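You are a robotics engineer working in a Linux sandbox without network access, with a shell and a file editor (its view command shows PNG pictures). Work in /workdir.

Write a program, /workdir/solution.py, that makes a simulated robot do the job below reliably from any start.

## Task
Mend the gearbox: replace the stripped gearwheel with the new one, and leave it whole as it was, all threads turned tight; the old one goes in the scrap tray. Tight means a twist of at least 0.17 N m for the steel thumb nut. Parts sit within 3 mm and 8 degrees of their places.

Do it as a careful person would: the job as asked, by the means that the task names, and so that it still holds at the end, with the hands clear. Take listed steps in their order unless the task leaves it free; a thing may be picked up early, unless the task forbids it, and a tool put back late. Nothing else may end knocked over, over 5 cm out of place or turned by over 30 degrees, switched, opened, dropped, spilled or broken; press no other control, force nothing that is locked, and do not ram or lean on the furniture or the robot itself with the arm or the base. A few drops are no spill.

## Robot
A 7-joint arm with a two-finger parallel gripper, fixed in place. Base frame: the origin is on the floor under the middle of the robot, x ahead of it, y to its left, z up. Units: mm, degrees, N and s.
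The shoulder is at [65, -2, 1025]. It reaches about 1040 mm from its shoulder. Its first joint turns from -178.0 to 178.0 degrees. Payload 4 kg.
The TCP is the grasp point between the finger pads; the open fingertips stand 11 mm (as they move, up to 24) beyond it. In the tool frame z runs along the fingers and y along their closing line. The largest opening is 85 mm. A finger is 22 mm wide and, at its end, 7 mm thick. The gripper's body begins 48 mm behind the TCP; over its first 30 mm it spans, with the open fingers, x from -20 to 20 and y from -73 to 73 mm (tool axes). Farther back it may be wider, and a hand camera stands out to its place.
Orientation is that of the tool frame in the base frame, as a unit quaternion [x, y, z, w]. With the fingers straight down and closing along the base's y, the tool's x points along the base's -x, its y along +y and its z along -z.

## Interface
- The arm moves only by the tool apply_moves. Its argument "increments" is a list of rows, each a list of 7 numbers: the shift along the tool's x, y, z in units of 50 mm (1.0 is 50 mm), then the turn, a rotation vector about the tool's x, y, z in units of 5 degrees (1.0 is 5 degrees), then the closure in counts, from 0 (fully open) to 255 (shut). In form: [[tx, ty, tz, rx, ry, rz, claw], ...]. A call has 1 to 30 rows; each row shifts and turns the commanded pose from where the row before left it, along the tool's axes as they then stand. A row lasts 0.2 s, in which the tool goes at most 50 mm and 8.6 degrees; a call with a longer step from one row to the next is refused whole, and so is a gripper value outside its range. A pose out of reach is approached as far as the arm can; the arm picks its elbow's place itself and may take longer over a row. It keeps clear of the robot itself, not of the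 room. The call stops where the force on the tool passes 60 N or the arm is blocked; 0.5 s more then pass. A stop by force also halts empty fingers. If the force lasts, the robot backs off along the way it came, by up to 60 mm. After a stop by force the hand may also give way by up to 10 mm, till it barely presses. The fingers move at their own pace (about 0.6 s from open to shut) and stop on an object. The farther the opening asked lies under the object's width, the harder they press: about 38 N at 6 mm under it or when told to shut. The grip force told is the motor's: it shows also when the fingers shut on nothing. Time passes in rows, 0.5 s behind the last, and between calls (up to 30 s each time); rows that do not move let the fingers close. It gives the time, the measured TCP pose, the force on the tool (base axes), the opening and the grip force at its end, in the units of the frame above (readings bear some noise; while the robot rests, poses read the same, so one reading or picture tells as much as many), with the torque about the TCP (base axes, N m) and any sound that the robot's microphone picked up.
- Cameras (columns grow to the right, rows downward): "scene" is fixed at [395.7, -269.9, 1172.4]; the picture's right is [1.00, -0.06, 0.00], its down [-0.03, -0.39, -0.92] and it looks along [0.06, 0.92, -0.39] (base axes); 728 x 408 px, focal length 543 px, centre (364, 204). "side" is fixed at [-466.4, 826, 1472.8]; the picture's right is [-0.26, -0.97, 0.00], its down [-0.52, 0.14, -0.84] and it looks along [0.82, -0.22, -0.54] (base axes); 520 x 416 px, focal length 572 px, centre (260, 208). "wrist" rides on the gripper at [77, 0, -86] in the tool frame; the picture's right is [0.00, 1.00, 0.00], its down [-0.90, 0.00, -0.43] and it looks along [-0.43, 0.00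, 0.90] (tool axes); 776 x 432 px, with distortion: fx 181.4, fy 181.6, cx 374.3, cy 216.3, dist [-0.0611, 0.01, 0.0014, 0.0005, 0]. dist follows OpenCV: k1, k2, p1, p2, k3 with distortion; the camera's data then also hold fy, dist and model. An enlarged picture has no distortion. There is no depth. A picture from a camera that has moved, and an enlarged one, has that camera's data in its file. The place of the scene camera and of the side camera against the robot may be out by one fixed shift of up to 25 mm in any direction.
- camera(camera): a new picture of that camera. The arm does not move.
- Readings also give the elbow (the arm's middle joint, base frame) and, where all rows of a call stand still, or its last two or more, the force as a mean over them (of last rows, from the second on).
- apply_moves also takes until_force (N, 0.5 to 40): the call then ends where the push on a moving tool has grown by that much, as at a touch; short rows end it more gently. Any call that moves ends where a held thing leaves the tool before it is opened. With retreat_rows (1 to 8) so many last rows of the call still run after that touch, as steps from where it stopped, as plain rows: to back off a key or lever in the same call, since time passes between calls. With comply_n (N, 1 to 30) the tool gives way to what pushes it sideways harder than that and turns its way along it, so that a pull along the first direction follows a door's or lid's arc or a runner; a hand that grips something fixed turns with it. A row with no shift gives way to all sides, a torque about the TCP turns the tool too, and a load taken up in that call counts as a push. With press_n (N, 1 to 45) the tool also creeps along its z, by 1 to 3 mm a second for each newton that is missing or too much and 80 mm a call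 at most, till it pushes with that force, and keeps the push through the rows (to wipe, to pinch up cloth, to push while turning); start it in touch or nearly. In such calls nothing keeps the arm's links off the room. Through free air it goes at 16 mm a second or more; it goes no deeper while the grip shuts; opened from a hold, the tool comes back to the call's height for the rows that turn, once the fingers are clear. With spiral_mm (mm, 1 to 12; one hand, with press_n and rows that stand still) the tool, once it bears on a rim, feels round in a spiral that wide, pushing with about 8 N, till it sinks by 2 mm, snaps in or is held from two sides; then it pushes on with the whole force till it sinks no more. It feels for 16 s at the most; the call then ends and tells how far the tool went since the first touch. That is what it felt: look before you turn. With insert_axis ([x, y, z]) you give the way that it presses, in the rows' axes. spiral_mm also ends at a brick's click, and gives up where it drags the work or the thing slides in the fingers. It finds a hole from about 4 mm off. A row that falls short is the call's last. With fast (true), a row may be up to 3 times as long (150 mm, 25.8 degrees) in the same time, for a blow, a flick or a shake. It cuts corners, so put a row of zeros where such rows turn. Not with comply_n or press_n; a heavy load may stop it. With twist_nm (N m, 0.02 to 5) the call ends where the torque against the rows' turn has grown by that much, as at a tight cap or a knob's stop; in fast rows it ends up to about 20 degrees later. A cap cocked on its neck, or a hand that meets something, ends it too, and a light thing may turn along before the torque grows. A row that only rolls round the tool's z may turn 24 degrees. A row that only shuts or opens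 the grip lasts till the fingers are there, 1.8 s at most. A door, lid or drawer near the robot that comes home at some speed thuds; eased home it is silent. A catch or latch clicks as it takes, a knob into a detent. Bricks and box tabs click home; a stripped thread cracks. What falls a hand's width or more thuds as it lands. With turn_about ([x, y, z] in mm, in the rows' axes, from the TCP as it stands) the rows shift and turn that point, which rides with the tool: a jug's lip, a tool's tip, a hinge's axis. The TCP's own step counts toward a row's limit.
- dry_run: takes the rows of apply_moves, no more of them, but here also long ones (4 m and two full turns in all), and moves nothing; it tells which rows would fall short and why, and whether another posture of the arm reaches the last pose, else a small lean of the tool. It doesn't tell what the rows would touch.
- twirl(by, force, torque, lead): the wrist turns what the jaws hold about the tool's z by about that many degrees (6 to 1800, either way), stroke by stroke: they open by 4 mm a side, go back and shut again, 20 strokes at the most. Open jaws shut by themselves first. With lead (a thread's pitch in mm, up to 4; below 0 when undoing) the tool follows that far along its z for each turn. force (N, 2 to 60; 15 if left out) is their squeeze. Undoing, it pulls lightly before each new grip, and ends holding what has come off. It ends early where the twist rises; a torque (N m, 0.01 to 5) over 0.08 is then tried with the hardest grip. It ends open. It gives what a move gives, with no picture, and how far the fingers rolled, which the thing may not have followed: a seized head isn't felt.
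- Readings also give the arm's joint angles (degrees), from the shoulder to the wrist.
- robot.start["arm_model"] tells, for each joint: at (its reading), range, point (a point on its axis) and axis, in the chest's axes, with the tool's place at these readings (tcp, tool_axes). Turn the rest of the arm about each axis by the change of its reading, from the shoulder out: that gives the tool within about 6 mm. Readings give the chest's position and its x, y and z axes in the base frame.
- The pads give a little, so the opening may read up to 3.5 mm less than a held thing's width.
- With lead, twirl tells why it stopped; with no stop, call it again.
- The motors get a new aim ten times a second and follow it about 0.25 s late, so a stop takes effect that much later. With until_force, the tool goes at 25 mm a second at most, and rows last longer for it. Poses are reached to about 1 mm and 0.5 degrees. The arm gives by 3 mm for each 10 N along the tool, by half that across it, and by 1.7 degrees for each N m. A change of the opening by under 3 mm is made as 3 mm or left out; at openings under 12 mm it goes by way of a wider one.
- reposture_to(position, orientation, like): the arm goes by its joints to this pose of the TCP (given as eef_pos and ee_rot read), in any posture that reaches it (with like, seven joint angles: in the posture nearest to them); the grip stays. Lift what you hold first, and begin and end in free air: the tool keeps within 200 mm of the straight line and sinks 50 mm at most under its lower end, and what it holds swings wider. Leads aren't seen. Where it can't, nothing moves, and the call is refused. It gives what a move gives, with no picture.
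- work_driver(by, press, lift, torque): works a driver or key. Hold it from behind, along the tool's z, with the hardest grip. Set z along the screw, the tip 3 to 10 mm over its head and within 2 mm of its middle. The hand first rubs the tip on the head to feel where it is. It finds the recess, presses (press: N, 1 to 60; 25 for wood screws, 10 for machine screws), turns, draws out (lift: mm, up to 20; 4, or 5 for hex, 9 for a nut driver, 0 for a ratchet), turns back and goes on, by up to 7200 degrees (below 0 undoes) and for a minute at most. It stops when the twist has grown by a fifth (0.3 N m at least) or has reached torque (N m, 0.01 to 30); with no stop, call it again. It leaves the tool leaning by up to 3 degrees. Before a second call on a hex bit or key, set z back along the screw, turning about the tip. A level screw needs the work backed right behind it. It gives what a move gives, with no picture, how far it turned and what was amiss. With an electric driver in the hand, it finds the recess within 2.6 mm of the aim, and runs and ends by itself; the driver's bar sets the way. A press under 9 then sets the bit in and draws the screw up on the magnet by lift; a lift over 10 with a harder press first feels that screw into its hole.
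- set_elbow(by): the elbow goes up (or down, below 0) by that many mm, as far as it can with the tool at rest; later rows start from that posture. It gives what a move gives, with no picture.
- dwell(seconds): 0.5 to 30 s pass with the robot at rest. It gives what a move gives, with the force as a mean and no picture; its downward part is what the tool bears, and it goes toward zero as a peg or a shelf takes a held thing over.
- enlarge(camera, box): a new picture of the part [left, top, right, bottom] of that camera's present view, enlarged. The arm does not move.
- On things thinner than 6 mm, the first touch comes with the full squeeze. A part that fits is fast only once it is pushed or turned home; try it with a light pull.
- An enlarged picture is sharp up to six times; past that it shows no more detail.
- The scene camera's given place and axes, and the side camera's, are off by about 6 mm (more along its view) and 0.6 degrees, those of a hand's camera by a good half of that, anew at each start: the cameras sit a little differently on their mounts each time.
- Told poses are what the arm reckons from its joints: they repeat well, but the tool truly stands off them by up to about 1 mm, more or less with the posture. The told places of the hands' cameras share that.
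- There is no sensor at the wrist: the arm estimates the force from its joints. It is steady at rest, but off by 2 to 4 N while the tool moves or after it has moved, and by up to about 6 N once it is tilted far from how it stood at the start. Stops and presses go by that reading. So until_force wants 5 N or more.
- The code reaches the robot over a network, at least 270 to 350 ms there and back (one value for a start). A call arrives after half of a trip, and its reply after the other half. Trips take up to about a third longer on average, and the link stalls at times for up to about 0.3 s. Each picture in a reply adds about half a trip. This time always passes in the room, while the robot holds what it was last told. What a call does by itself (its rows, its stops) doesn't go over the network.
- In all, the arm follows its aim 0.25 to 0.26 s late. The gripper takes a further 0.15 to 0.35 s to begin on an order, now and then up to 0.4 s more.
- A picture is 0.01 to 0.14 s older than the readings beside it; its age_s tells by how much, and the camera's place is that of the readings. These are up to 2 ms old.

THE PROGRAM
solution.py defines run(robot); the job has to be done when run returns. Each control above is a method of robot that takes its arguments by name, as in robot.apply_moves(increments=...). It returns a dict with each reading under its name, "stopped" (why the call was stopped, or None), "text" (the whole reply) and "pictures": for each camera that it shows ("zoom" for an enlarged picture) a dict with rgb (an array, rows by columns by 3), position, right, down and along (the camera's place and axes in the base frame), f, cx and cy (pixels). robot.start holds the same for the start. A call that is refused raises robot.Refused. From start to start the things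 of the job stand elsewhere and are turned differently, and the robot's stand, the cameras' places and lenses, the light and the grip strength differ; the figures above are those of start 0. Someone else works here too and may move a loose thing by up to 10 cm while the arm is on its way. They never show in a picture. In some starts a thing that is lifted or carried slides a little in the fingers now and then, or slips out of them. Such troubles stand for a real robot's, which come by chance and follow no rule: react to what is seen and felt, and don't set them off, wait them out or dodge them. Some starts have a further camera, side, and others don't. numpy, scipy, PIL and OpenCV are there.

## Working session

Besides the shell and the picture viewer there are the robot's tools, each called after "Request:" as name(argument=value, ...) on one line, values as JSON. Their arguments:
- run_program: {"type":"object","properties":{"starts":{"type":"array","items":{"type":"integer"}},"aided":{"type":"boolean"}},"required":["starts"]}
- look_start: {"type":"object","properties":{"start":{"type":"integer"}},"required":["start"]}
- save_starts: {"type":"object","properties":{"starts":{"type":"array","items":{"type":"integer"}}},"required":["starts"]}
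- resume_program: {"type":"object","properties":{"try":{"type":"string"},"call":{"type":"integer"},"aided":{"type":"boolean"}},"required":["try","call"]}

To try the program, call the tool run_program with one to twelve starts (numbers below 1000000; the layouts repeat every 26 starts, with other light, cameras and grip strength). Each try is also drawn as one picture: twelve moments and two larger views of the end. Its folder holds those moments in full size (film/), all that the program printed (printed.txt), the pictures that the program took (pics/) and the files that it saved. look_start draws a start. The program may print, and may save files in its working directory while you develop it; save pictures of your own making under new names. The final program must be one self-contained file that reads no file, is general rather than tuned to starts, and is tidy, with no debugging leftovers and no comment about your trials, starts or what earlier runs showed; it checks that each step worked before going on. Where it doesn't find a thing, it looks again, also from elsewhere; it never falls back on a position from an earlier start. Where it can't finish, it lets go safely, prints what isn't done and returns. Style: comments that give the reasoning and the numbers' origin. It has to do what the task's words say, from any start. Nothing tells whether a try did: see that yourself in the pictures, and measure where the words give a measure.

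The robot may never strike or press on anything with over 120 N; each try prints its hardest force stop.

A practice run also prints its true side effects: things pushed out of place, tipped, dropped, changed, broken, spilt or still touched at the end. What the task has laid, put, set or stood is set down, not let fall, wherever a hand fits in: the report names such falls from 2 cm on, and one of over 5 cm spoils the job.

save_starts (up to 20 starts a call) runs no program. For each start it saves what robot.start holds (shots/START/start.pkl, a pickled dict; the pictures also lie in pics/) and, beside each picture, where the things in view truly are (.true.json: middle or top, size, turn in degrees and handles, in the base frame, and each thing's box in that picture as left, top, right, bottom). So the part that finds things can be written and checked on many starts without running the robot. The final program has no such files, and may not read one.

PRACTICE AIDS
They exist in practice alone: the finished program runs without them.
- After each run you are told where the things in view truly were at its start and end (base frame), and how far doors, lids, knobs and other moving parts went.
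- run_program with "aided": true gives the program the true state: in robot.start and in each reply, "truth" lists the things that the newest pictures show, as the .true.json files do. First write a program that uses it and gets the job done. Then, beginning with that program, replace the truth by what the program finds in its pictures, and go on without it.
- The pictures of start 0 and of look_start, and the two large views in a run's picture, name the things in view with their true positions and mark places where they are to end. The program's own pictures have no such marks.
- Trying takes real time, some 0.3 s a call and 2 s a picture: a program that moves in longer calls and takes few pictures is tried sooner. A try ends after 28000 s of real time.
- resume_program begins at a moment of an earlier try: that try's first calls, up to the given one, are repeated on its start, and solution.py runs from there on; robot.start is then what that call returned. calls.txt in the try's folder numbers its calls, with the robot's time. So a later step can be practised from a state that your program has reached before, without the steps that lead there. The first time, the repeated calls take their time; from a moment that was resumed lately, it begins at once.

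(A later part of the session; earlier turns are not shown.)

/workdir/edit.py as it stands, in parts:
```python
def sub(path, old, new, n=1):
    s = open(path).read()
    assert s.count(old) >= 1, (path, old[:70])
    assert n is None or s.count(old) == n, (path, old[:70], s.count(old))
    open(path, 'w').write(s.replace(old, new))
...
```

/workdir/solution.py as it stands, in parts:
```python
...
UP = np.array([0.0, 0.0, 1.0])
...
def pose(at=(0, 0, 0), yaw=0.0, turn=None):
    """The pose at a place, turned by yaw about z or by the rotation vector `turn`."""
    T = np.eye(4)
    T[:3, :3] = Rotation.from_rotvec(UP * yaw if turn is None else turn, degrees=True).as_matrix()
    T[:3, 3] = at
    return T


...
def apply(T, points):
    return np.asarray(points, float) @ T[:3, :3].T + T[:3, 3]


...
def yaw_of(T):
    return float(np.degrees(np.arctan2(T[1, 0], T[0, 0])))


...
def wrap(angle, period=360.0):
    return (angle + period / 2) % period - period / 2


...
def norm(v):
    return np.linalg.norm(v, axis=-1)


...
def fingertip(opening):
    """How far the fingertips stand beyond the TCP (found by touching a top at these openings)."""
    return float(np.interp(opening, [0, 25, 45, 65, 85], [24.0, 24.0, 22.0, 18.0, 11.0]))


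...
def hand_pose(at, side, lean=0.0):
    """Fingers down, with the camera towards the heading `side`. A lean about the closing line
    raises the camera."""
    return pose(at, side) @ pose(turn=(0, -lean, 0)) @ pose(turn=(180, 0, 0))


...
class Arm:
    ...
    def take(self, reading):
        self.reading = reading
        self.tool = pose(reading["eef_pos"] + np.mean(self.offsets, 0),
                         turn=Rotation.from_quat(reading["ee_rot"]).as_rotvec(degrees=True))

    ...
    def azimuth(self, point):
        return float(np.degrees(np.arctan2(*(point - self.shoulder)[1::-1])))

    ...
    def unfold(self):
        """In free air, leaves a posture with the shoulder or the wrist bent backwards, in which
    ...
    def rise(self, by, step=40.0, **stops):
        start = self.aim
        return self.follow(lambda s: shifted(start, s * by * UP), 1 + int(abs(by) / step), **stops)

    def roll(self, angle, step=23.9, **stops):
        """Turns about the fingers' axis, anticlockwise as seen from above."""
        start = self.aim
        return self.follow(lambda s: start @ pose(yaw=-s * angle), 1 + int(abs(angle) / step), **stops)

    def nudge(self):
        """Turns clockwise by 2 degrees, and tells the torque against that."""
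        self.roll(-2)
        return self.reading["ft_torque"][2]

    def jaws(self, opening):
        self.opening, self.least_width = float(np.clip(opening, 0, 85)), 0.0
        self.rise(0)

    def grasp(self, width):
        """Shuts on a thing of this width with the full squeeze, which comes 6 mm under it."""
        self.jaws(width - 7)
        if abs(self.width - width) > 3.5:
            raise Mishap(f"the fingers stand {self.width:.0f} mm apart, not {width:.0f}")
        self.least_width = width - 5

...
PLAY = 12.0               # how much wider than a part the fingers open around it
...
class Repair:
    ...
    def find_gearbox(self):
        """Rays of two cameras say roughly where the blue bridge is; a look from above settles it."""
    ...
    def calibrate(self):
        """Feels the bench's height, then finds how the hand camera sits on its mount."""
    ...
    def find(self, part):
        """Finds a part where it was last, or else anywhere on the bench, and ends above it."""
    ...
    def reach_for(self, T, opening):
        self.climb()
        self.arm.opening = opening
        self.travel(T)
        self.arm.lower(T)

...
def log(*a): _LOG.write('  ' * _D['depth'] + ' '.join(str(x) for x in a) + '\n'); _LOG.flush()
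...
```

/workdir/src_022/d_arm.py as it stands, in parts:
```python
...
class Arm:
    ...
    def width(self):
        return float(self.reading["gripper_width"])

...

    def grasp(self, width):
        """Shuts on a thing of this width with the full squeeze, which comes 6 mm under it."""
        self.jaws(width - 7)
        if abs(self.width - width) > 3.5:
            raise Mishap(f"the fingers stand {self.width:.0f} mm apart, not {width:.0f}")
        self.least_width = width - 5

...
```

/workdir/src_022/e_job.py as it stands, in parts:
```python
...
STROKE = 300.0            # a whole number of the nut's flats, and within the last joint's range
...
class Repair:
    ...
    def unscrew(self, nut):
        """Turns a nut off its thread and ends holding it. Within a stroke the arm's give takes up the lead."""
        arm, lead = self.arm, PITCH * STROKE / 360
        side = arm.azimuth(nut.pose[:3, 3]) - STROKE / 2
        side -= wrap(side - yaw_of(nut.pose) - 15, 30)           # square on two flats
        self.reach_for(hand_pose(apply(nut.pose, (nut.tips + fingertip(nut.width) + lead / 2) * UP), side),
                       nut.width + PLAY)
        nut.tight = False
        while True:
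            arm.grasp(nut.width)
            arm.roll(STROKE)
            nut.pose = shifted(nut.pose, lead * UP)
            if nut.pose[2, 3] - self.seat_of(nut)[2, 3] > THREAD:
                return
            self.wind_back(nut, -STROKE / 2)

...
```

```bash
cd /workdir; cat build.sh; ls src x_*.py; grep -m3 "TRUE.*nut" runs/022_start46/log.txt; grep -m12 "TRUE" runs/022_start46/log.txt | cut -c1-120
cat > x_tight.py <<'EOF'


def _angle(job, nut, label):
    r = job.robot.r.camera(camera="wrist")
    ts = r.get('truth') or []
    n = min((t for t in ts if 'nut' in t['name']), key=lambda t: norm(np.array(t['centre'][:2]) - nut.pose[:2, 3]))
    b = [t for t in ts if 'bridge' in t['name']][0]
    a = n['yaw'] - b['yaw']
    z = _D.setdefault('zero' + nut.name, a)
    log('ANGLE', nut.name[-10:], label, round(-wrap(a - z), 1), 'raw', n['yaw'], b['yaw'], b['centre'], 'grip', job.arm.reading['gripper_force'], 'w', job.arm.width)

def _probe(job):
    arm = job.arm
    arm.unfold(); job.find_gearbox(); job.calibrate()
    for nut in job.nuts:
        job.find(nut)
        def approach():
            job.find(nut)
            side = arm.azimuth(nut.pose[:3, 3]) + 60
            side -= wrap(side - yaw_of(nut.pose) - 15, 30)
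            job.reach_for(hand_pose(apply(nut.pose, (nut.tips + fingertip(nut.width)) * UP), side), nut.width + PLAY)
        _angle(job, nut, 'start')
        approach()
        arm.grasp(nut.width)
        _angle(job, nut, 'gripped')
        arm.roll(60)
        _angle(job, nut, 'loosened')
        arm.roll(-30)
        for k in range(24):
            t = arm.nudge()
            _angle(job, nut, f'nudge {-30 + 2 * k + 2} Tz {t}')
        arm.jaws(nut.width + PLAY)
        _angle(job, nut, 'A slow, open')
        approach()
        arm.jaws(0); arm.rise(0)
        _angle(job, nut, 'shut')
        arm.roll(-36, 2)
        arm.jaws(nut.width + PLAY)
        _angle(job, nut, 'B shut 10deg/s')
        approach()
        arm.jaws(0)
        arm.roll(-47)
        arm.jaws(nut.width + PLAY)
        _angle(job, nut, 'C shut 120deg/s')
        approach()
        arm.grasp(nut.width)
        arm.roll(60)
        _angle(job, nut, 'loosened')
        r = job.robot.r.twirl(by=120, force=15, torque=0.25, lead=1.0)
        log('TWIRL', r['text'][-420:].replace('\n', ' '))
        arm.take(r); arm.aim = arm.tool; arm.opening = arm.width; arm.least_width = 0
        arm.jaws(nut.width + PLAY)
        _angle(job, nut, 'D twirl')
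Repair.steps = lambda self: [('probe', lambda: _probe(self))]
EOF
./build.sh dev x_tight.py; tail -3 solution.py; python3 -c "import ast;ast.parse(open('/workdir/solution.py').read())"
```

```text
#!/bin/bash
# build.sh [dev [extra files]] -> solution.py
cd /workdir
if [ "$1" = dev ]; then shift; cat src/[a-y]_*.py "$@" src/z_dev.py > solution.py; else cat src/[a-y]_*.py > solution.py; fi
python3 -m py_compile solution.py && wc -l solution.py
x_data.py
x_drop.py
x_probe.py

src:
a_head.py
b_shapes.py
c_vision.py
d_arm.py
e_job.py
z_dev.py
        TRUE steel thumb nut (320.0, 469.0, 796.0) -45.0 0 [789.0, 803.0]
        TRUE steel thumb nut (455.0, 334.0, 796.0) -45.0 0 [789.0, 803.0]
          TRUE steel thumb nut (320.0, 469.0, 802.0) -165.0 0 [795.0, 809.0]
        TRUE drive pinion (357.0, 432.0, 778.0) -45.0 0 [752.0, 804.0]
        TRUE gearwheel (488.0, 229.0, 750.0) 14.0 0 [740.0, 761.0]
        TRUE output gear (418.0, 372.0, 778.0) -45.0 0 [762.0, 794.0]
        TRUE gear bridge (387.0, 402.0, 790.0) -45.0 0 [784.0, 796.0]
        TRUE crank wheel (357.0, 432.0, 812.0) -45.0 0 [792.0, 833.0]
        TRUE steel thumb nut (320.0, 469.0, 796.0) -45.0 0 [789.0, 803.0]
        TRUE steel thumb nut (455.0, 334.0, 796.0) -45.0 0 [789.0, 803.0]
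        TRUE stripped gearwheel (389.0, 403.0, 762.0) -45.0 0 [752.0, 773.0]
        TRUE gearbox base (387.0, 402.0, 769.0) -45.0 0 [740.0, 798.0]
        TRUE scrap tray (214.0, 540.0, 754.0) -66.0 0 [740.0, 768.0]
        TRUE gearbox leaflet (526.0, 678.0, 873.0) -42.0 0 [740.0, 1005.0]
        TRUE roller cheek (-16.0, 677.0, 750.0) -32.0 0 [740.0, 760.0]
1807 solution.py
    try: _run(_Robot(robot))
    except Exception: log(traceback.format_exc()); print(traceback.format_exc()[-300:])
    finally: pickle.dump(_D['meta'], open('meta.pkl', 'wb'))
```

Request:
run_program(starts=[52,46,42,48], aided=true)

```text
start 52: the program ran to its end; ended at 342 s after 226 calls; force stops 0; side effects: none; picture: runs/023_start52/film.png
truly, at the start (base frame, mm): drive pinion middle [499.0, 502.0, 778.0], turned -45.0 degrees; gearwheel middle [631.0, 233.0, 750.0], turned -46.0 degrees; output gear middle [559.0, 442.0, 778.0], turned -45.0 degrees; gear bridge middle [529.0, 472.0, 790.0], turned -45.0 degrees; crank wheel middle [499.0, 502.0, 812.0], turned -45.0 degrees; steel thumb nut middle [462.0, 540.0, 796.0], turned -45.0 degrees; steel thumb nut middle [596.0, 405.0, 796.0], turned -45.0 degrees; stripped gearwheel middle [530.0, 474.0, 762.0], turned -45.0 degrees; scrap top [347.0, 672.0, 744.0], turned -24.0 degrees; gearbox base middle [529.0, 472.0, 769.0], turned -45.0 degrees; scrap tray middle [347.0, 672.0, 754.0], turned -24.0 degrees
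truly, at the end (base frame, mm): drive pinion middle [498.0, 503.0, 778.0], turned -45.0 degrees; gearwheel middle [631.0, 233.0, 750.0], turned -46.0 degrees; output gear middle [559.0, 442.0, 778.0], turned -45.0 degrees; gear bridge middle [529.0, 472.0, 790.0], turned -45.0 degrees; crank wheel middle [498.0, 503.0, 812.0], turned -45.0 degrees; steel thumb nut middle [462.0, 540.0, 796.0], turned -62.0 degrees; steel thumb nut middle [596.0, 405.0, 796.0], turned -62.0 degrees; stripped gearwheel middle [530.0, 474.0, 762.0], turned -45.0 degrees; scrap top [347.0, 672.0, 744.0], turned -24.0 degrees; gearbox base middle [529.0, 472.0, 769.0], turned -45.0 degrees; gearbox leaflet middle [695.0, 758.0, 873.0], turned -63.0 degrees; scrap tray middle [347.0, 672.0, 754.0], turned -24.0 degrees
The gearbox is mended.

start 46: the program ran to its end; ended at 334 s after 226 calls; force stops 0; side effects: none; picture: runs/023_start46/film.png
truly, at the start (base frame, mm): drive pinion middle [357.0, 432.0, 778.0], turned -45.0 degrees; gearwheel middle [488.0, 229.0, 750.0], turned 14.0 degrees; output gear middle [418.0, 372.0, 778.0], turned -45.0 degrees; gear bridge middle [387.0, 402.0, 790.0], turned -45.0 degrees; crank wheel middle [357.0, 432.0, 812.0], turned -45.0 degrees; steel thumb nut middle [320.0, 469.0, 796.0], turned -45.0 degrees; steel thumb nut middle [455.0, 334.0, 796.0], turned -45.0 degrees; stripped gearwheel middle [389.0, 403.0, 762.0], turned -45.0 degrees; scrap top [214.0, 540.0, 744.0], turned -66.0 degrees; gearbox base middle [387.0, 402.0, 769.0], turned -45.0 degrees; scrap tray middle [214.0, 540.0, 754.0], turned -66.0 degrees
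truly, at the end (base frame, mm): drive pinion middle [357.0, 432.0, 778.0], turned -45.0 degrees; gearwheel middle [488.0, 229.0, 750.0], turned 14.0 degrees; output gear middle [417.0, 372.0, 778.0], turned -45.0 degrees; gear bridge middle [387.0, 402.0, 790.0], turned -45.0 degrees; crank wheel middle [357.0, 432.0, 812.0], turned -45.0 degrees; steel thumb nut middle [320.0, 469.0, 796.0], turned -63.0 degrees; steel thumb nut middle [454.0, 334.0, 796.0], turned -63.0 degrees; stripped gearwheel middle [389.0, 403.0, 762.0], turned -45.0 degrees; scrap top [214.0, 540.0, 744.0], turned -66.0 degrees; gearbox base middle [387.0, 402.0, 769.0], turned -45.0 degrees; gearbox leaflet middle [526.0, 678.0, 873.0], turned -42.0 degrees; scrap tray middle [214.0, 540.0, 754.0], turned -66.0 degrees
The gearbox is mended.

start 42: the program ran to its end; ended at 330 s after 226 calls; force stops 0; side effects: none; picture: runs/023_start42/film.png
truly, at the start (base frame, mm): drive pinion middle [428.0, 502.0, 778.0], turned -45.0 degrees; gearwheel middle [549.0, 279.0, 750.0], turned 98.0 degrees; output gear middle [488.0, 442.0, 778.0], turned -45.0 degrees; gear bridge middle [458.0, 472.0, 790.0], turned -45.0 degrees; crank wheel middle [428.0, 502.0, 812.0], turned -45.0 degrees; steel thumb nut middle [391.0, 540.0, 796.0], turned -45.0 degrees; steel thumb nut middle [525.0, 405.0, 796.0], turned -45.0 degrees; stripped gearwheel middle [460.0, 474.0, 762.0], turned -45.0 degrees; scrap top [290.0, 637.0, 744.0], turned -55.0 degrees; gearbox base middle [458.0, 472.0, 769.0], turned -45.0 degrees; scrap tray middle [290.0, 637.0, 754.0], turned -55.0 degrees
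truly, at the end (base frame, mm): drive pinion middle [428.0, 502.0, 778.0], turned -45.0 degrees; gearwheel middle [549.0, 279.0, 750.0], turned 98.0 degrees; output gear middle [488.0, 442.0, 778.0], turned -45.0 degrees; gear bridge middle [458.0, 472.0, 790.0], turned -45.0 degrees; crank wheel middle [428.0, 502.0, 812.0], turned -45.0 degrees; steel thumb nut middle [391.0, 540.0, 796.0], turned -51.0 degrees; steel thumb nut middle [525.0, 405.0, 796.0], turned -51.0 degrees; stripped gearwheel middle [460.0, 474.0, 762.0], turned -45.0 degrees; scrap top [290.0, 637.0, 744.0], turned -55.0 degrees; gearbox base middle [458.0, 472.0, 769.0], turned -45.0 degrees; gearbox leaflet middle [671.0, 632.0, 873.0], turned -36.0 degrees; scrap tray middle [290.0, 637.0, 754.0], turned -55.0 degrees
The gearbox is mended.

start 48: the program ran to its end; ended at 334 s after 226 calls; force stops 0; side effects: none; picture: runs/023_start48/film.png
truly, at the start (base frame, mm): drive pinion middle [357.0, 502.0, 778.0], turned -45.0 degrees; gearwheel middle [634.0, 256.0, 750.0], turned 158.0 degrees; output gear middle [418.0, 442.0, 778.0], turned -45.0 degrees; gear bridge middle [387.0, 472.0, 790.0], turned -45.0 degrees; crank wheel middle [357.0, 502.0, 812.0], turned -45.0 degrees; steel thumb nut middle [320.0, 540.0, 796.0], turned -45.0 degrees; steel thumb nut middle [455.0, 405.0, 796.0], turned -45.0 degrees; stripped gearwheel middle [389.0, 474.0, 762.0], turned -45.0 degrees; scrap top [141.0, 611.0, 744.0], turned -20.0 degrees; gearbox base middle [387.0, 472.0, 769.0], turned -45.0 degrees; scrap tray middle [141.0, 611.0, 754.0], turned -20.0 degrees
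truly, at the end (base frame, mm): drive pinion middle [357.0, 502.0, 778.0], turned -45.0 degrees; gearwheel middle [634.0, 256.0, 750.0], turned 158.0 degrees; output gear middle [417.0, 442.0, 778.0], turned -45.0 degrees; gear bridge middle [387.0, 472.0, 790.0], turned -45.0 degrees; crank wheel middle [357.0, 502.0, 812.0], turned -45.0 degrees; steel thumb nut middle [320.0, 539.0, 796.0], turned -50.0 degrees; steel thumb nut middle [454.0, 405.0, 796.0], turned -50.0 degrees; stripped gearwheel middle [389.0, 474.0, 762.0], turned -45.0 degrees; scrap top [141.0, 611.0, 744.0], turned -20.0 degrees; gearbox base middle [387.0, 472.0, 769.0], turned -45.0 degrees; gearbox leaflet middle [523.0, 749.0, 873.0], turned -42.0 degrees
The gearbox is mended.
```

```bash
cd /workdir; cat > ang.py <<'EOF'
import sys,re,glob
for d in sorted(glob.glob(f'runs/{sys.argv[1]}_start*')):
    print(d); line=[]
    for l in open(d+'/log.txt'):
        l=l.strip()
        if l.startswith('TWIRL'): print('   ',l[-230:])
        if not l.startswith('ANGLE'): continue
        g=re.match(r'ANGLE\s+\S+ end (.*) (\S+) raw .* grip (\S+) w (\S+)',l)
        if g[1].startswith('nudge'):
            p=g[1].split(); 
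            if int(p[1])>-12: line.append(f'{p[1]}:{float(g[2]):.0f}/{100*float(p[3]):.0f}/{g[4][1:]}')
        else: line.append(f'[{g[1]} {float(g[2]):.0f}'+(f' {g[3]}N' if float(g[3])>3 else '')+']')
        if g[1].startswith('D'): print('  ',' '.join(line)); line=[]
EOF
python3 ang.py 023
```

```text
runs/023_start42
    106.1] elbow: [288.1, 271.0, 1251.9] chest position: [-0.1, -0.0, 1024.8] chest axes: [[1.0, 0.0, 0.0], [0.0, 1.0, 0.0], [0.0, 0.0, 1.0]] fingers rolled: 41.0 strokes: 2 stopped: the twist at the wrist rose to the torque asked for
   [start -0] [gripped -0 45.8N] [loosened -60 45.7N] -10:-10/-2/3.3 -8:-8/11/3.3 -6:-6/17/3.3 -4:-4/24/3.3 -2:-2/32/3.3 0:-0/25/3.3 2:2/29/3.3 4:3/31/3.3 6:5/34/3.3 8:7/40/3.3 10:8/46/3.3 12:10/53/3.3 14:11/50/3.3 16:12/55/3.5 18:14/54/3.5 [A slow, open 14] [shut 14 46.1N] [B shut 10deg/s 17] [C shut 120deg/s 19] [loosened -39 45.9N] [D twirl 6]
     87.2] elbow: [375.9, 160.0, 1252.0] chest position: [-0.1, -0.0, 1024.8] chest axes: [[1.0, 0.0, 0.0], [0.0, 1.0, 0.0], [0.0, 0.0, 1.0]] fingers rolled: 41.0 strokes: 2 stopped: the twist at the wrist rose to the torque asked for
   [start -0] [gripped -0 45.7N] [loosened -60 46.1N] -10:-10/17/3.3 -8:-8/14/3.3 -6:-6/14/3.3 -4:-4/22/3.3 -2:-2/16/3.3 0:-0/17/3.3 2:2/22/3.3 4:3/27/3.3 6:5/28/3.3 8:7/30/3.3 10:8/38/3.3 12:10/39/3.3 14:11/40/3.3 16:12/38/3.5 18:14/41/3.5 [A slow, open 14] [shut 14 46.9N] [B shut 10deg/s 17] [C shut 120deg/s 19] [loosened -40 46.2N] [D twirl 6]
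runs/023_start46
    , 108.4] elbow: [286.0, 214.8, 1307.9] chest position: [-0.2, 0.1, 1024.8] chest axes: [[1.0, 0.0, 0.0], [0.0, 1.0, 0.0], [0.0, 0.0, 1.0]] fingers rolled: 1.0 strokes: 2 stopped: the twist at the wrist rose to the torque asked for
   [start -0] [gripped -0 25.7N] [loosened -60 25.2N] -10:-10/5/3.1 -8:-8/0/3.1 -6:-6/-3/3.1 -4:-4/7/3.1 -2:-3/13/3.1 0:-1/7/3.1 2:1/10/3.1 4:2/17/3.1 6:3/13/3.1 8:4/19/3.5 10:6/23/3.5 12:7/19/3.5 14:7/21/3.5 16:7/21/3.5 18:7/21/4.0 [A slow, open 7] [shut 7 42.8N] [B shut 10deg/s 16] [C shut 120deg/s 18] [loosened 18 25.6N] [D twirl 18]
    .7, 92.5] elbow: [360.7, 91.0, 1304.0] chest position: [-0.2, 0.1, 1024.8] chest axes: [[1.0, 0.0, 0.0], [0.0, 1.0, 0.0], [0.0, 0.0, 1.0]] fingers rolled: 1.0 strokes: 2 stopped: the twist at the wrist rose to the torque asked for
   [start -0] [gripped -0 25.4N] [loosened -60 25.5N] -10:-10/-17/3.1 -8:-9/-5/3.1 -6:-6/1/3.1 -4:-5/-10/3.1 -2:-3/-9/3.1 0:-1/12/3.1 2:-0/15/3.1 4:2/9/3.1 6:3/15/3.1 8:5/20/3.1 10:6/19/3.5 12:7/30/3.5 14:7/21/3.5 16:7/10/3.5 18:8/12/4.0 [A slow, open 8] [shut 8 42.2N] [B shut 10deg/s 16] [C shut 120deg/s 18] [loosened 18 25.8N] [D twirl 18]
runs/023_start48
    2, 99.4] elbow: [255.0, 273.0, 1278.8] chest position: [0.0, 0.0, 1024.8] chest axes: [[1.0, 0.0, 0.0], [0.0, 1.0, 0.0], [0.0, 0.0, 1.0]] fingers rolled: 42.0 strokes: 2 stopped: the twist at the wrist rose to the torque asked for
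   [start -0] [gripped -0 35.7N] [loosened -60 36.3N] -10:-10/1/3.2 -8:-8/-1/3.2 -6:-6/-3/3.2 -4:-4/-5/3.2 -2:-3/2/3.2 0:-1/3/3.2 2:1/-8/3.2 4:3/7/3.2 6:5/13/3.2 8:6/15/3.2 10:8/16/3.2 12:9/19/3.2 14:10/15/3.2 16:11/18/3.6 18:13/29/3.6 [A slow, open 13] [shut 13 36.9N] [B shut 10deg/s 15] [C shut 120deg/s 16] [loosened -42 35.9N] [D twirl 5]
    0, 80.1] elbow: [344.9, 161.1, 1288.9] chest position: [0.0, 0.0, 1024.8] chest axes: [[1.0, 0.0, 0.0], [0.0, 1.0, 0.0], [0.0, 0.0, 1.0]] fingers rolled: 42.0 strokes: 2 stopped: the twist at the wrist rose to the torque asked for
   [start -0] [gripped -0 35.8N] [loosened -60 36.0N] -10:-10/4/3.2 -8:-8/4/3.2 -6:-6/-11/3.2 -4:-4/-11/3.2 -2:-2/-6/3.2 0:-1/1/3.2 2:1/8/3.2 4:3/9/3.2 6:5/13/3.2 8:6/17/3.2 10:8/22/3.2 12:9/12/3.2 14:10/28/3.2 16:11/23/3.6 18:13/17/3.6 [A slow, open 13] [shut 13 36.5N] [B shut 10deg/s 15] [C shut 120deg/s 16] [loosened -42 36.2N] [D twirl 5]
runs/023_start52
    8, 106.0] elbow: [296.1, 290.0, 1217.8] chest position: [0.1, 0.0, 1024.8] chest axes: [[1.0, 0.0, 0.0], [0.0, 1.0, 0.0], [0.0, 0.0, 1.0]] fingers rolled: 1.0 strokes: 2 stopped: the twist at the wrist rose to the torque asked for
   [start -0] [gripped -0 21.9N] [loosened -60 21.4N] -10:-10/-3/3.1 -8:-8/2/3.1 -6:-7/3/3.1 -4:-5/11/3.1 -2:-3/12/3.1 0:-1/8/3.1 2:-0/18/3.1 4:2/13/3.1 6:3/18/3.1 8:4/17/3.1 10:5/23/3.1 12:7/24/3.7 14:7/23/3.7 16:7/22/3.7 18:7/22/3.7 [A slow, open 7] [shut 7 36.1N] [B shut 10deg/s 15] [C shut 120deg/s 17] [loosened 17 20.5N] [D twirl 17]
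    9, 113.9] elbow: [391.0, 180.9, 1211.1] chest position: [0.1, 0.0, 1024.8] chest axes: [[1.0, 0.0, 0.0], [0.0, 1.0, 0.0], [0.0, 0.0, 1.0]] fingers rolled: 1.0 strokes: 2 stopped: the twist at the wrist rose to the torque asked for
   [start -0] [gripped -0 21.8N] [loosened -60 21.3N] -10:-10/3/3.1 -8:-8/9/3.1 -6:-6/5/3.1 -4:-4/16/3.1 -2:-2/18/3.1 0:-0/12/3.1 2:2/21/3.1 4:3/13/3.1 6:5/22/3.1 8:6/19/3.7 10:7/25/3.7 12:7/16/3.7 14:7/14/3.7 16:7/13/4.1 18:8/11/4.1 [A slow, open 8] [shut 8 35.4N] [B shut 10deg/s 16] [C shut 120deg/s 17] [loosened 17 24.2N] [D twirl 17]
```

```bash
cd /workdir
python3 - <<'EOF'
exec(open('/workdir/edit.py').read())
sub(A, '''    def grasp(self, width):
        """Shuts on a thing of this width with the full squeeze, which comes 6 mm under it."""
        self.jaws(width - 7)
''', '''    def grasp(self, width, hardest=False):
        """Shuts on a thing of this width. Asking for 7 mm less squeezes with 20 N or more, and keeps
        the fingers off the shaft if they miss; only told to shut do they always press their hardest."""
        self.jaws(0 if hardest else width - 7)
''')
sub(J, '''        nut.tight = False
        while True:
            arm.grasp(nut.width)
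            arm.roll(STROKE)
''', '''        while True:
            arm.grasp(nut.width, hardest=nut.tight)
            nut.tight = False
            arm.roll(STROKE)
''')
EOF
cat src/b_shapes.py
```

```text
# ----------------------------------------------------------------------------- shapes

def ring(radius, corners=48, at=(0, 0), phase=0.0):
    angle = np.radians(phase + np.arange(corners) * 360 / corners)
    return np.c_[np.cos(angle), np.sin(angle)] * radius + at


def oblong(x0, x1, y0, y1):
    return np.array([[x0, y0], [x1, y0], [x1, y1], [x0, y1]], float)


class Shape:
    """A rigid thing as edges to match in pictures and upright solids that hide edges.

    The origin is the middle of its foot. `period` is the turn about z that leaves it looking
    the same (0 for a round thing); `spins` are the turns that even a rough look tells apart."""

    def __init__(self, period=360.0, spins=(0,)):
        self.period, self.spins = period, spins
        self.lines = []      # (points, tangents, facing: seen only from above 1, from below -1, or 0)
        self.solids = []     # (convex outline, bottom, top)
        self.drums = []      # (middle, radius, bottom, top): their flanks depend on the view

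    def outline(self, corners, z, spacing=1.0, closed=True, facing=0):
        corners = np.vstack([corners, corners[:1]]) if closed else np.asarray(corners)
        sides = np.diff(corners, axis=0)
        ends = np.r_[0, np.cumsum(norm(sides))]
        count = max(int(ends[-1] / spacing), 2)
        along = (np.arange(count) + 0.5) * ends[-1] / count
        i = np.searchsorted(ends, along) - 1
        points = corners[i] + unit(sides[i]) * (along - ends[i])[:, None]
        self.lines.append((np.c_[points, np.full(count, z)], np.c_[unit(sides[i]), np.zeros(count)], facing))

    def rims(self, lower, upper, near, far):
        """Two outlines with their heights. The one towards the camera shows better and gets more points."""
        for facing, first, second in ((1, upper, lower), (-1, lower, upper)):
            self.outline(*first, near, facing=facing)
            self.outline(*second, far, facing=facing)

    def prism(self, corners, bottom, top, spacing=1.0):
        self.solids.append((corners, bottom, top))
        self.rims((corners, bottom), (corners, top), spacing, 2 * spacing)
        self.lines += [upright_line(corner, bottom, top) for corner in corners]

    def drum(self, radius, bottom, top, at=(0, 0), chamfer=0.0):
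        self.solids.append((ring(radius, 16, at), bottom, top - chamfer))
        self.drums.append((np.array(at, float), radius, bottom, top - chamfer))
        self.rims((ring(radius, at=at), bottom), (ring(radius - chamfer, at=at), top), min(1.0, radius / 8), 2.0)
        if chamfer:
            self.outline(ring(radius, at=at), top - chamfer)

    def wheel(self, teeth, bottom, top, phase, missing=()):
        """Spur teeth of module 2.5. Above and below, each ends in a roof 1.5 mm high, of which
        the ridge and the eaves show."""
        root, pitch = 1.25 * teeth - 3.125, 360 / teeth
        self.solids.append((ring(root, 24), bottom, top))
        self.solids.append((ring(root + 2.5, 24), bottom + 2, top - 2))
        gap = root * np.array([heading(a)[:2] for a in np.linspace(115 / root, pitch - 115 / root, 3)])
        radii = root + np.array([0.3, 3.1, 5.1])
        ridge = np.c_[radii, [0.85, 0.75, 0.35]]
        eaves = np.c_[radii, [1.85 if teeth > 12 else 1.45, 1.45, 0.6]]
        for k in range(teeth):
            axes = pose(yaw=phase + k * pitch)[:2, :2].T
            for z, facing in ((bottom, -1), (top, 1)):
                self.outline(gap @ axes, z, closed=False, facing=facing)
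                for side in (() if k in missing else (1, -1)):
                    self.outline(ridge * [1, side] @ axes, z, 1.5, False, facing)
                    self.outline(eaves * [1, side] @ axes, z - 1.5 * facing, 1.5, False, facing)

    def edges(self, eye):
        """Points and tangents of all edges, for a camera at `eye` in the shape's frame."""
        lines = [line for line in self.lines if line[2] * eye[2] >= 0]
        for middle, radius, bottom, top in self.drums:
            way = eye[:2] - middle
            if norm(way) > 2 * radius + 0.1 * abs(eye[2]):
                aim = np.degrees(np.arctan2(way[1], way[0]))
                half = np.degrees(np.arccos(radius / norm(way)))
                lines += [upright_line(middle + radius * heading(aim + s * half)[:2], bottom, top)
                          for s in (1, -1)]
        return np.vstack([line[0] for line in lines]), np.vstack([line[1] for line in lines])

    def cover(self, points, eye):
        """How far along its way to the eye each point (shape's frame) comes out of the last solid;
        0 if it is not hidden. The solids are taken 0.25 mm small, so that they do not hide their own rims."""
        share = np.zeros(len(points))
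        for corners, bottom, top in self.solids:
            side = unit(np.roll(corners, -1, 0) - corners)
            normals = np.vstack([np.c_[side[:, 1], -side[:, 0], np.zeros(len(side))], UP, -UP])
            offsets = np.r_[(normals[:-2, :2] * corners).sum(1), top, -bottom] - 0.25
            a, b = points @ normals.T - offsets, eye @ normals.T - offsets
            cross = a / np.where(np.abs(a - b) < 1e-9, 1e-9, a - b)
            enter = np.where((a > 0) & (b <= 0), cross, 0).max(1)
            leave = np.where((a <= 0) & (b > 0), cross, 1).min(1)
            share = np.maximum(share, leave * ((enter < leave) & ~((a > 0) & (b > 0)).any(1)))
        return share * norm(eye - points)

    def corners(self):
        return np.vstack([np.c_[outline, np.full(len(outline), z)] for outline, *ends in self.solids for z in ends])

    def hull(self):
        """Points that span the thing."""
        return np.vstack([line[0] for line in self.lines])

    def middle(self):
        return UP * max(top for _, _, top in self.solids) / 2


def upright_line(xy, bottom, top):
    z = np.arange(bottom + 1.0, top - 0.5, 1.5)
    return np.c_[np.tile(xy, (len(z), 1)), z], np.tile(UP, (len(z), 1)), 0


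# The sizes below are the parts' own, measured in enlarged pictures. The gearbox's frame has x
# from the crank to the output gear. The shafts stand (24 + 10) * 2.5 / 2 mm apart.
SHAFTS, STUDS = 42.5, 95.0


def base_shape():
    s = Shape()
    s.solids.append((oblong(-110, 110, -45, 45), 0, 8.8))
    s.outline(oblong(-109.8, 109.8, -44.8, 44.8), 8.8, 2.0)
    s.outline(ring(5, at=(-SHAFTS, -30)), 10.3, 0.6)                  # the red dot
    for x in (-STUDS, STUDS):
        s.prism(ring(7.0, 6, (x, 0), 30), 10, 44)
        s.drum(3, 44, 58, (x, 0), chamfer=1.0)
    for x, top in ((0, 51), (SHAFTS, 47)):
        s.drum(4, 12, top, (x, 0), chamfer=1.2)
    s.drum(8, 12, 22, (SHAFTS, 0))                                    # the spacer that stays
    return s


def pinion_shape():
    s = Shape(180)
    s.wheel(10, 0, 9, 0)
    s.drum(8, 9, 40)
    s.prism(ring(5.8, 6, phase=30), 40, 50.5, 0.7)
    s.outline(ring(4.4, 6, phase=30), 52, 0.5)
    return s


def gearwheel_shape(missing=()):
    s = Shape(360 if missing else 180)
    s.wheel(24, 0, 9, 7.5, missing)
    s.wheel(10, 9, 20, 0)
    s.drum(7.2, 20, 21)
    for z in (0, 21):
        s.outline(ring(4.3), z, 0.5)
    return s


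def output_shape():
    s = Shape(15)
    s.wheel(24, 0, 9, 7.5)
    s.drum(8, 9, 32)
    for z in (0, 32):
        s.outline(ring(4.3), z, 0.5)
    return s


def spacer_shape():
    s = Shape(0)
    s.drum(8, 0, 10)
    for z in (0, 10):
        s.outline(ring(5.3), z)                                       # where the bore's chamfer begins
    return s


def bridge_shape():
    s = Shape(180, range(0, 180, 3))
    s.prism(oblong(-108, 108, -19, 19), 0, 5, 2.0)
    for y in (-19, 15.5):
        s.prism(oblong(-30, 30, y, y + 3.5), 5, 11.6, 2.0)
    for x, radius in ((-STUDS, 3.8), (-SHAFTS, 8.8), (0, 4.8), (SHAFTS, 8.8), (STUDS, 3.8)):
        for z in (0, 5):
            s.outline(ring(radius, at=(x, 0)), z)
    return s


def nut_shape():
    s = Shape(30)
    s.drum(7, 0, 4)
    s.prism(ring(12, 12), 4, 14, 0.7)
    s.outline(ring(3.2, 12), 14, 0.7)
    s.outline(ring(4.3), 0, 0.7)
    return s


def crank_shape():
    s = Shape(360, range(0, 360, 30))
    s.prism(ring(11, 6, phase=30), 0, 14)
    s.outline(ring(7.2, 6, phase=30), 0)
    s.outline(ring(22), 14, facing=-1)
    s.drum(23, 15, 23, chamfer=1.0)
    s.drum(5, 23, 41, (0, -15), chamfer=1.2)
    return s


def tray_shape():
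    s = Shape(180)
    s.solids += [(oblong(*wall), 0, 28) for wall in
                 ((-65, 65, -55, -52), (-65, 65, 52, 55), (-65, -62, -55, 55), (62, 65, -55, 55))]
    for inset in (0.3, 2.7):
        x, y = 65 - inset, 55 - inset
        for side in ([[-55, -y], [55, -y]], [[-55, y], [55, y]], [[-x, -45], [-x, 45]], [[x, -45], [x, 45]]):
            s.outline(np.array(side), 28, 3.0, closed=False)
    return s


def fingertip(opening):
    """How far the fingertips stand beyond the TCP (found by touching a top at these openings)."""
    return float(np.interp(opening, [0, 25, 45, 65, 85], [24.0, 24.0, 22.0, 18.0, 11.0]))


def hand_shape(opening, whole=False):
    """Blocks around the gripper in the tool's frame; if whole, also around its camera and the wrist."""
    s, half, tip = Shape(), opening / 2, fingertip(opening)
    for x, y0, y1, z0, z1 in ((11.8, half - 0.6, half + 8.5, tip - 40, tip + 1),         # pad
                              (9, half + 5, half + 16, tip - 40, tip - 4.5),             # its backing
                              (16, half + 5, half + 34, tip - 60, tip - 33),             # knuckle
                              (21, min(half, 22) - 5, half + 36, -90, tip - 43)):        # links
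        s.solids += [(oblong(-x, x, y0, y1), z0, z1), (oblong(-x, x, -y1, -y0), z0, z1)]
    s.solids.append((oblong(-38, 23, -73, 73), -140, -50))
    if whole:
        s.solids += [(oblong(23, 95, -65, 65), -125, -75), (ring(50, 8), -360, -140)]
    return s
```

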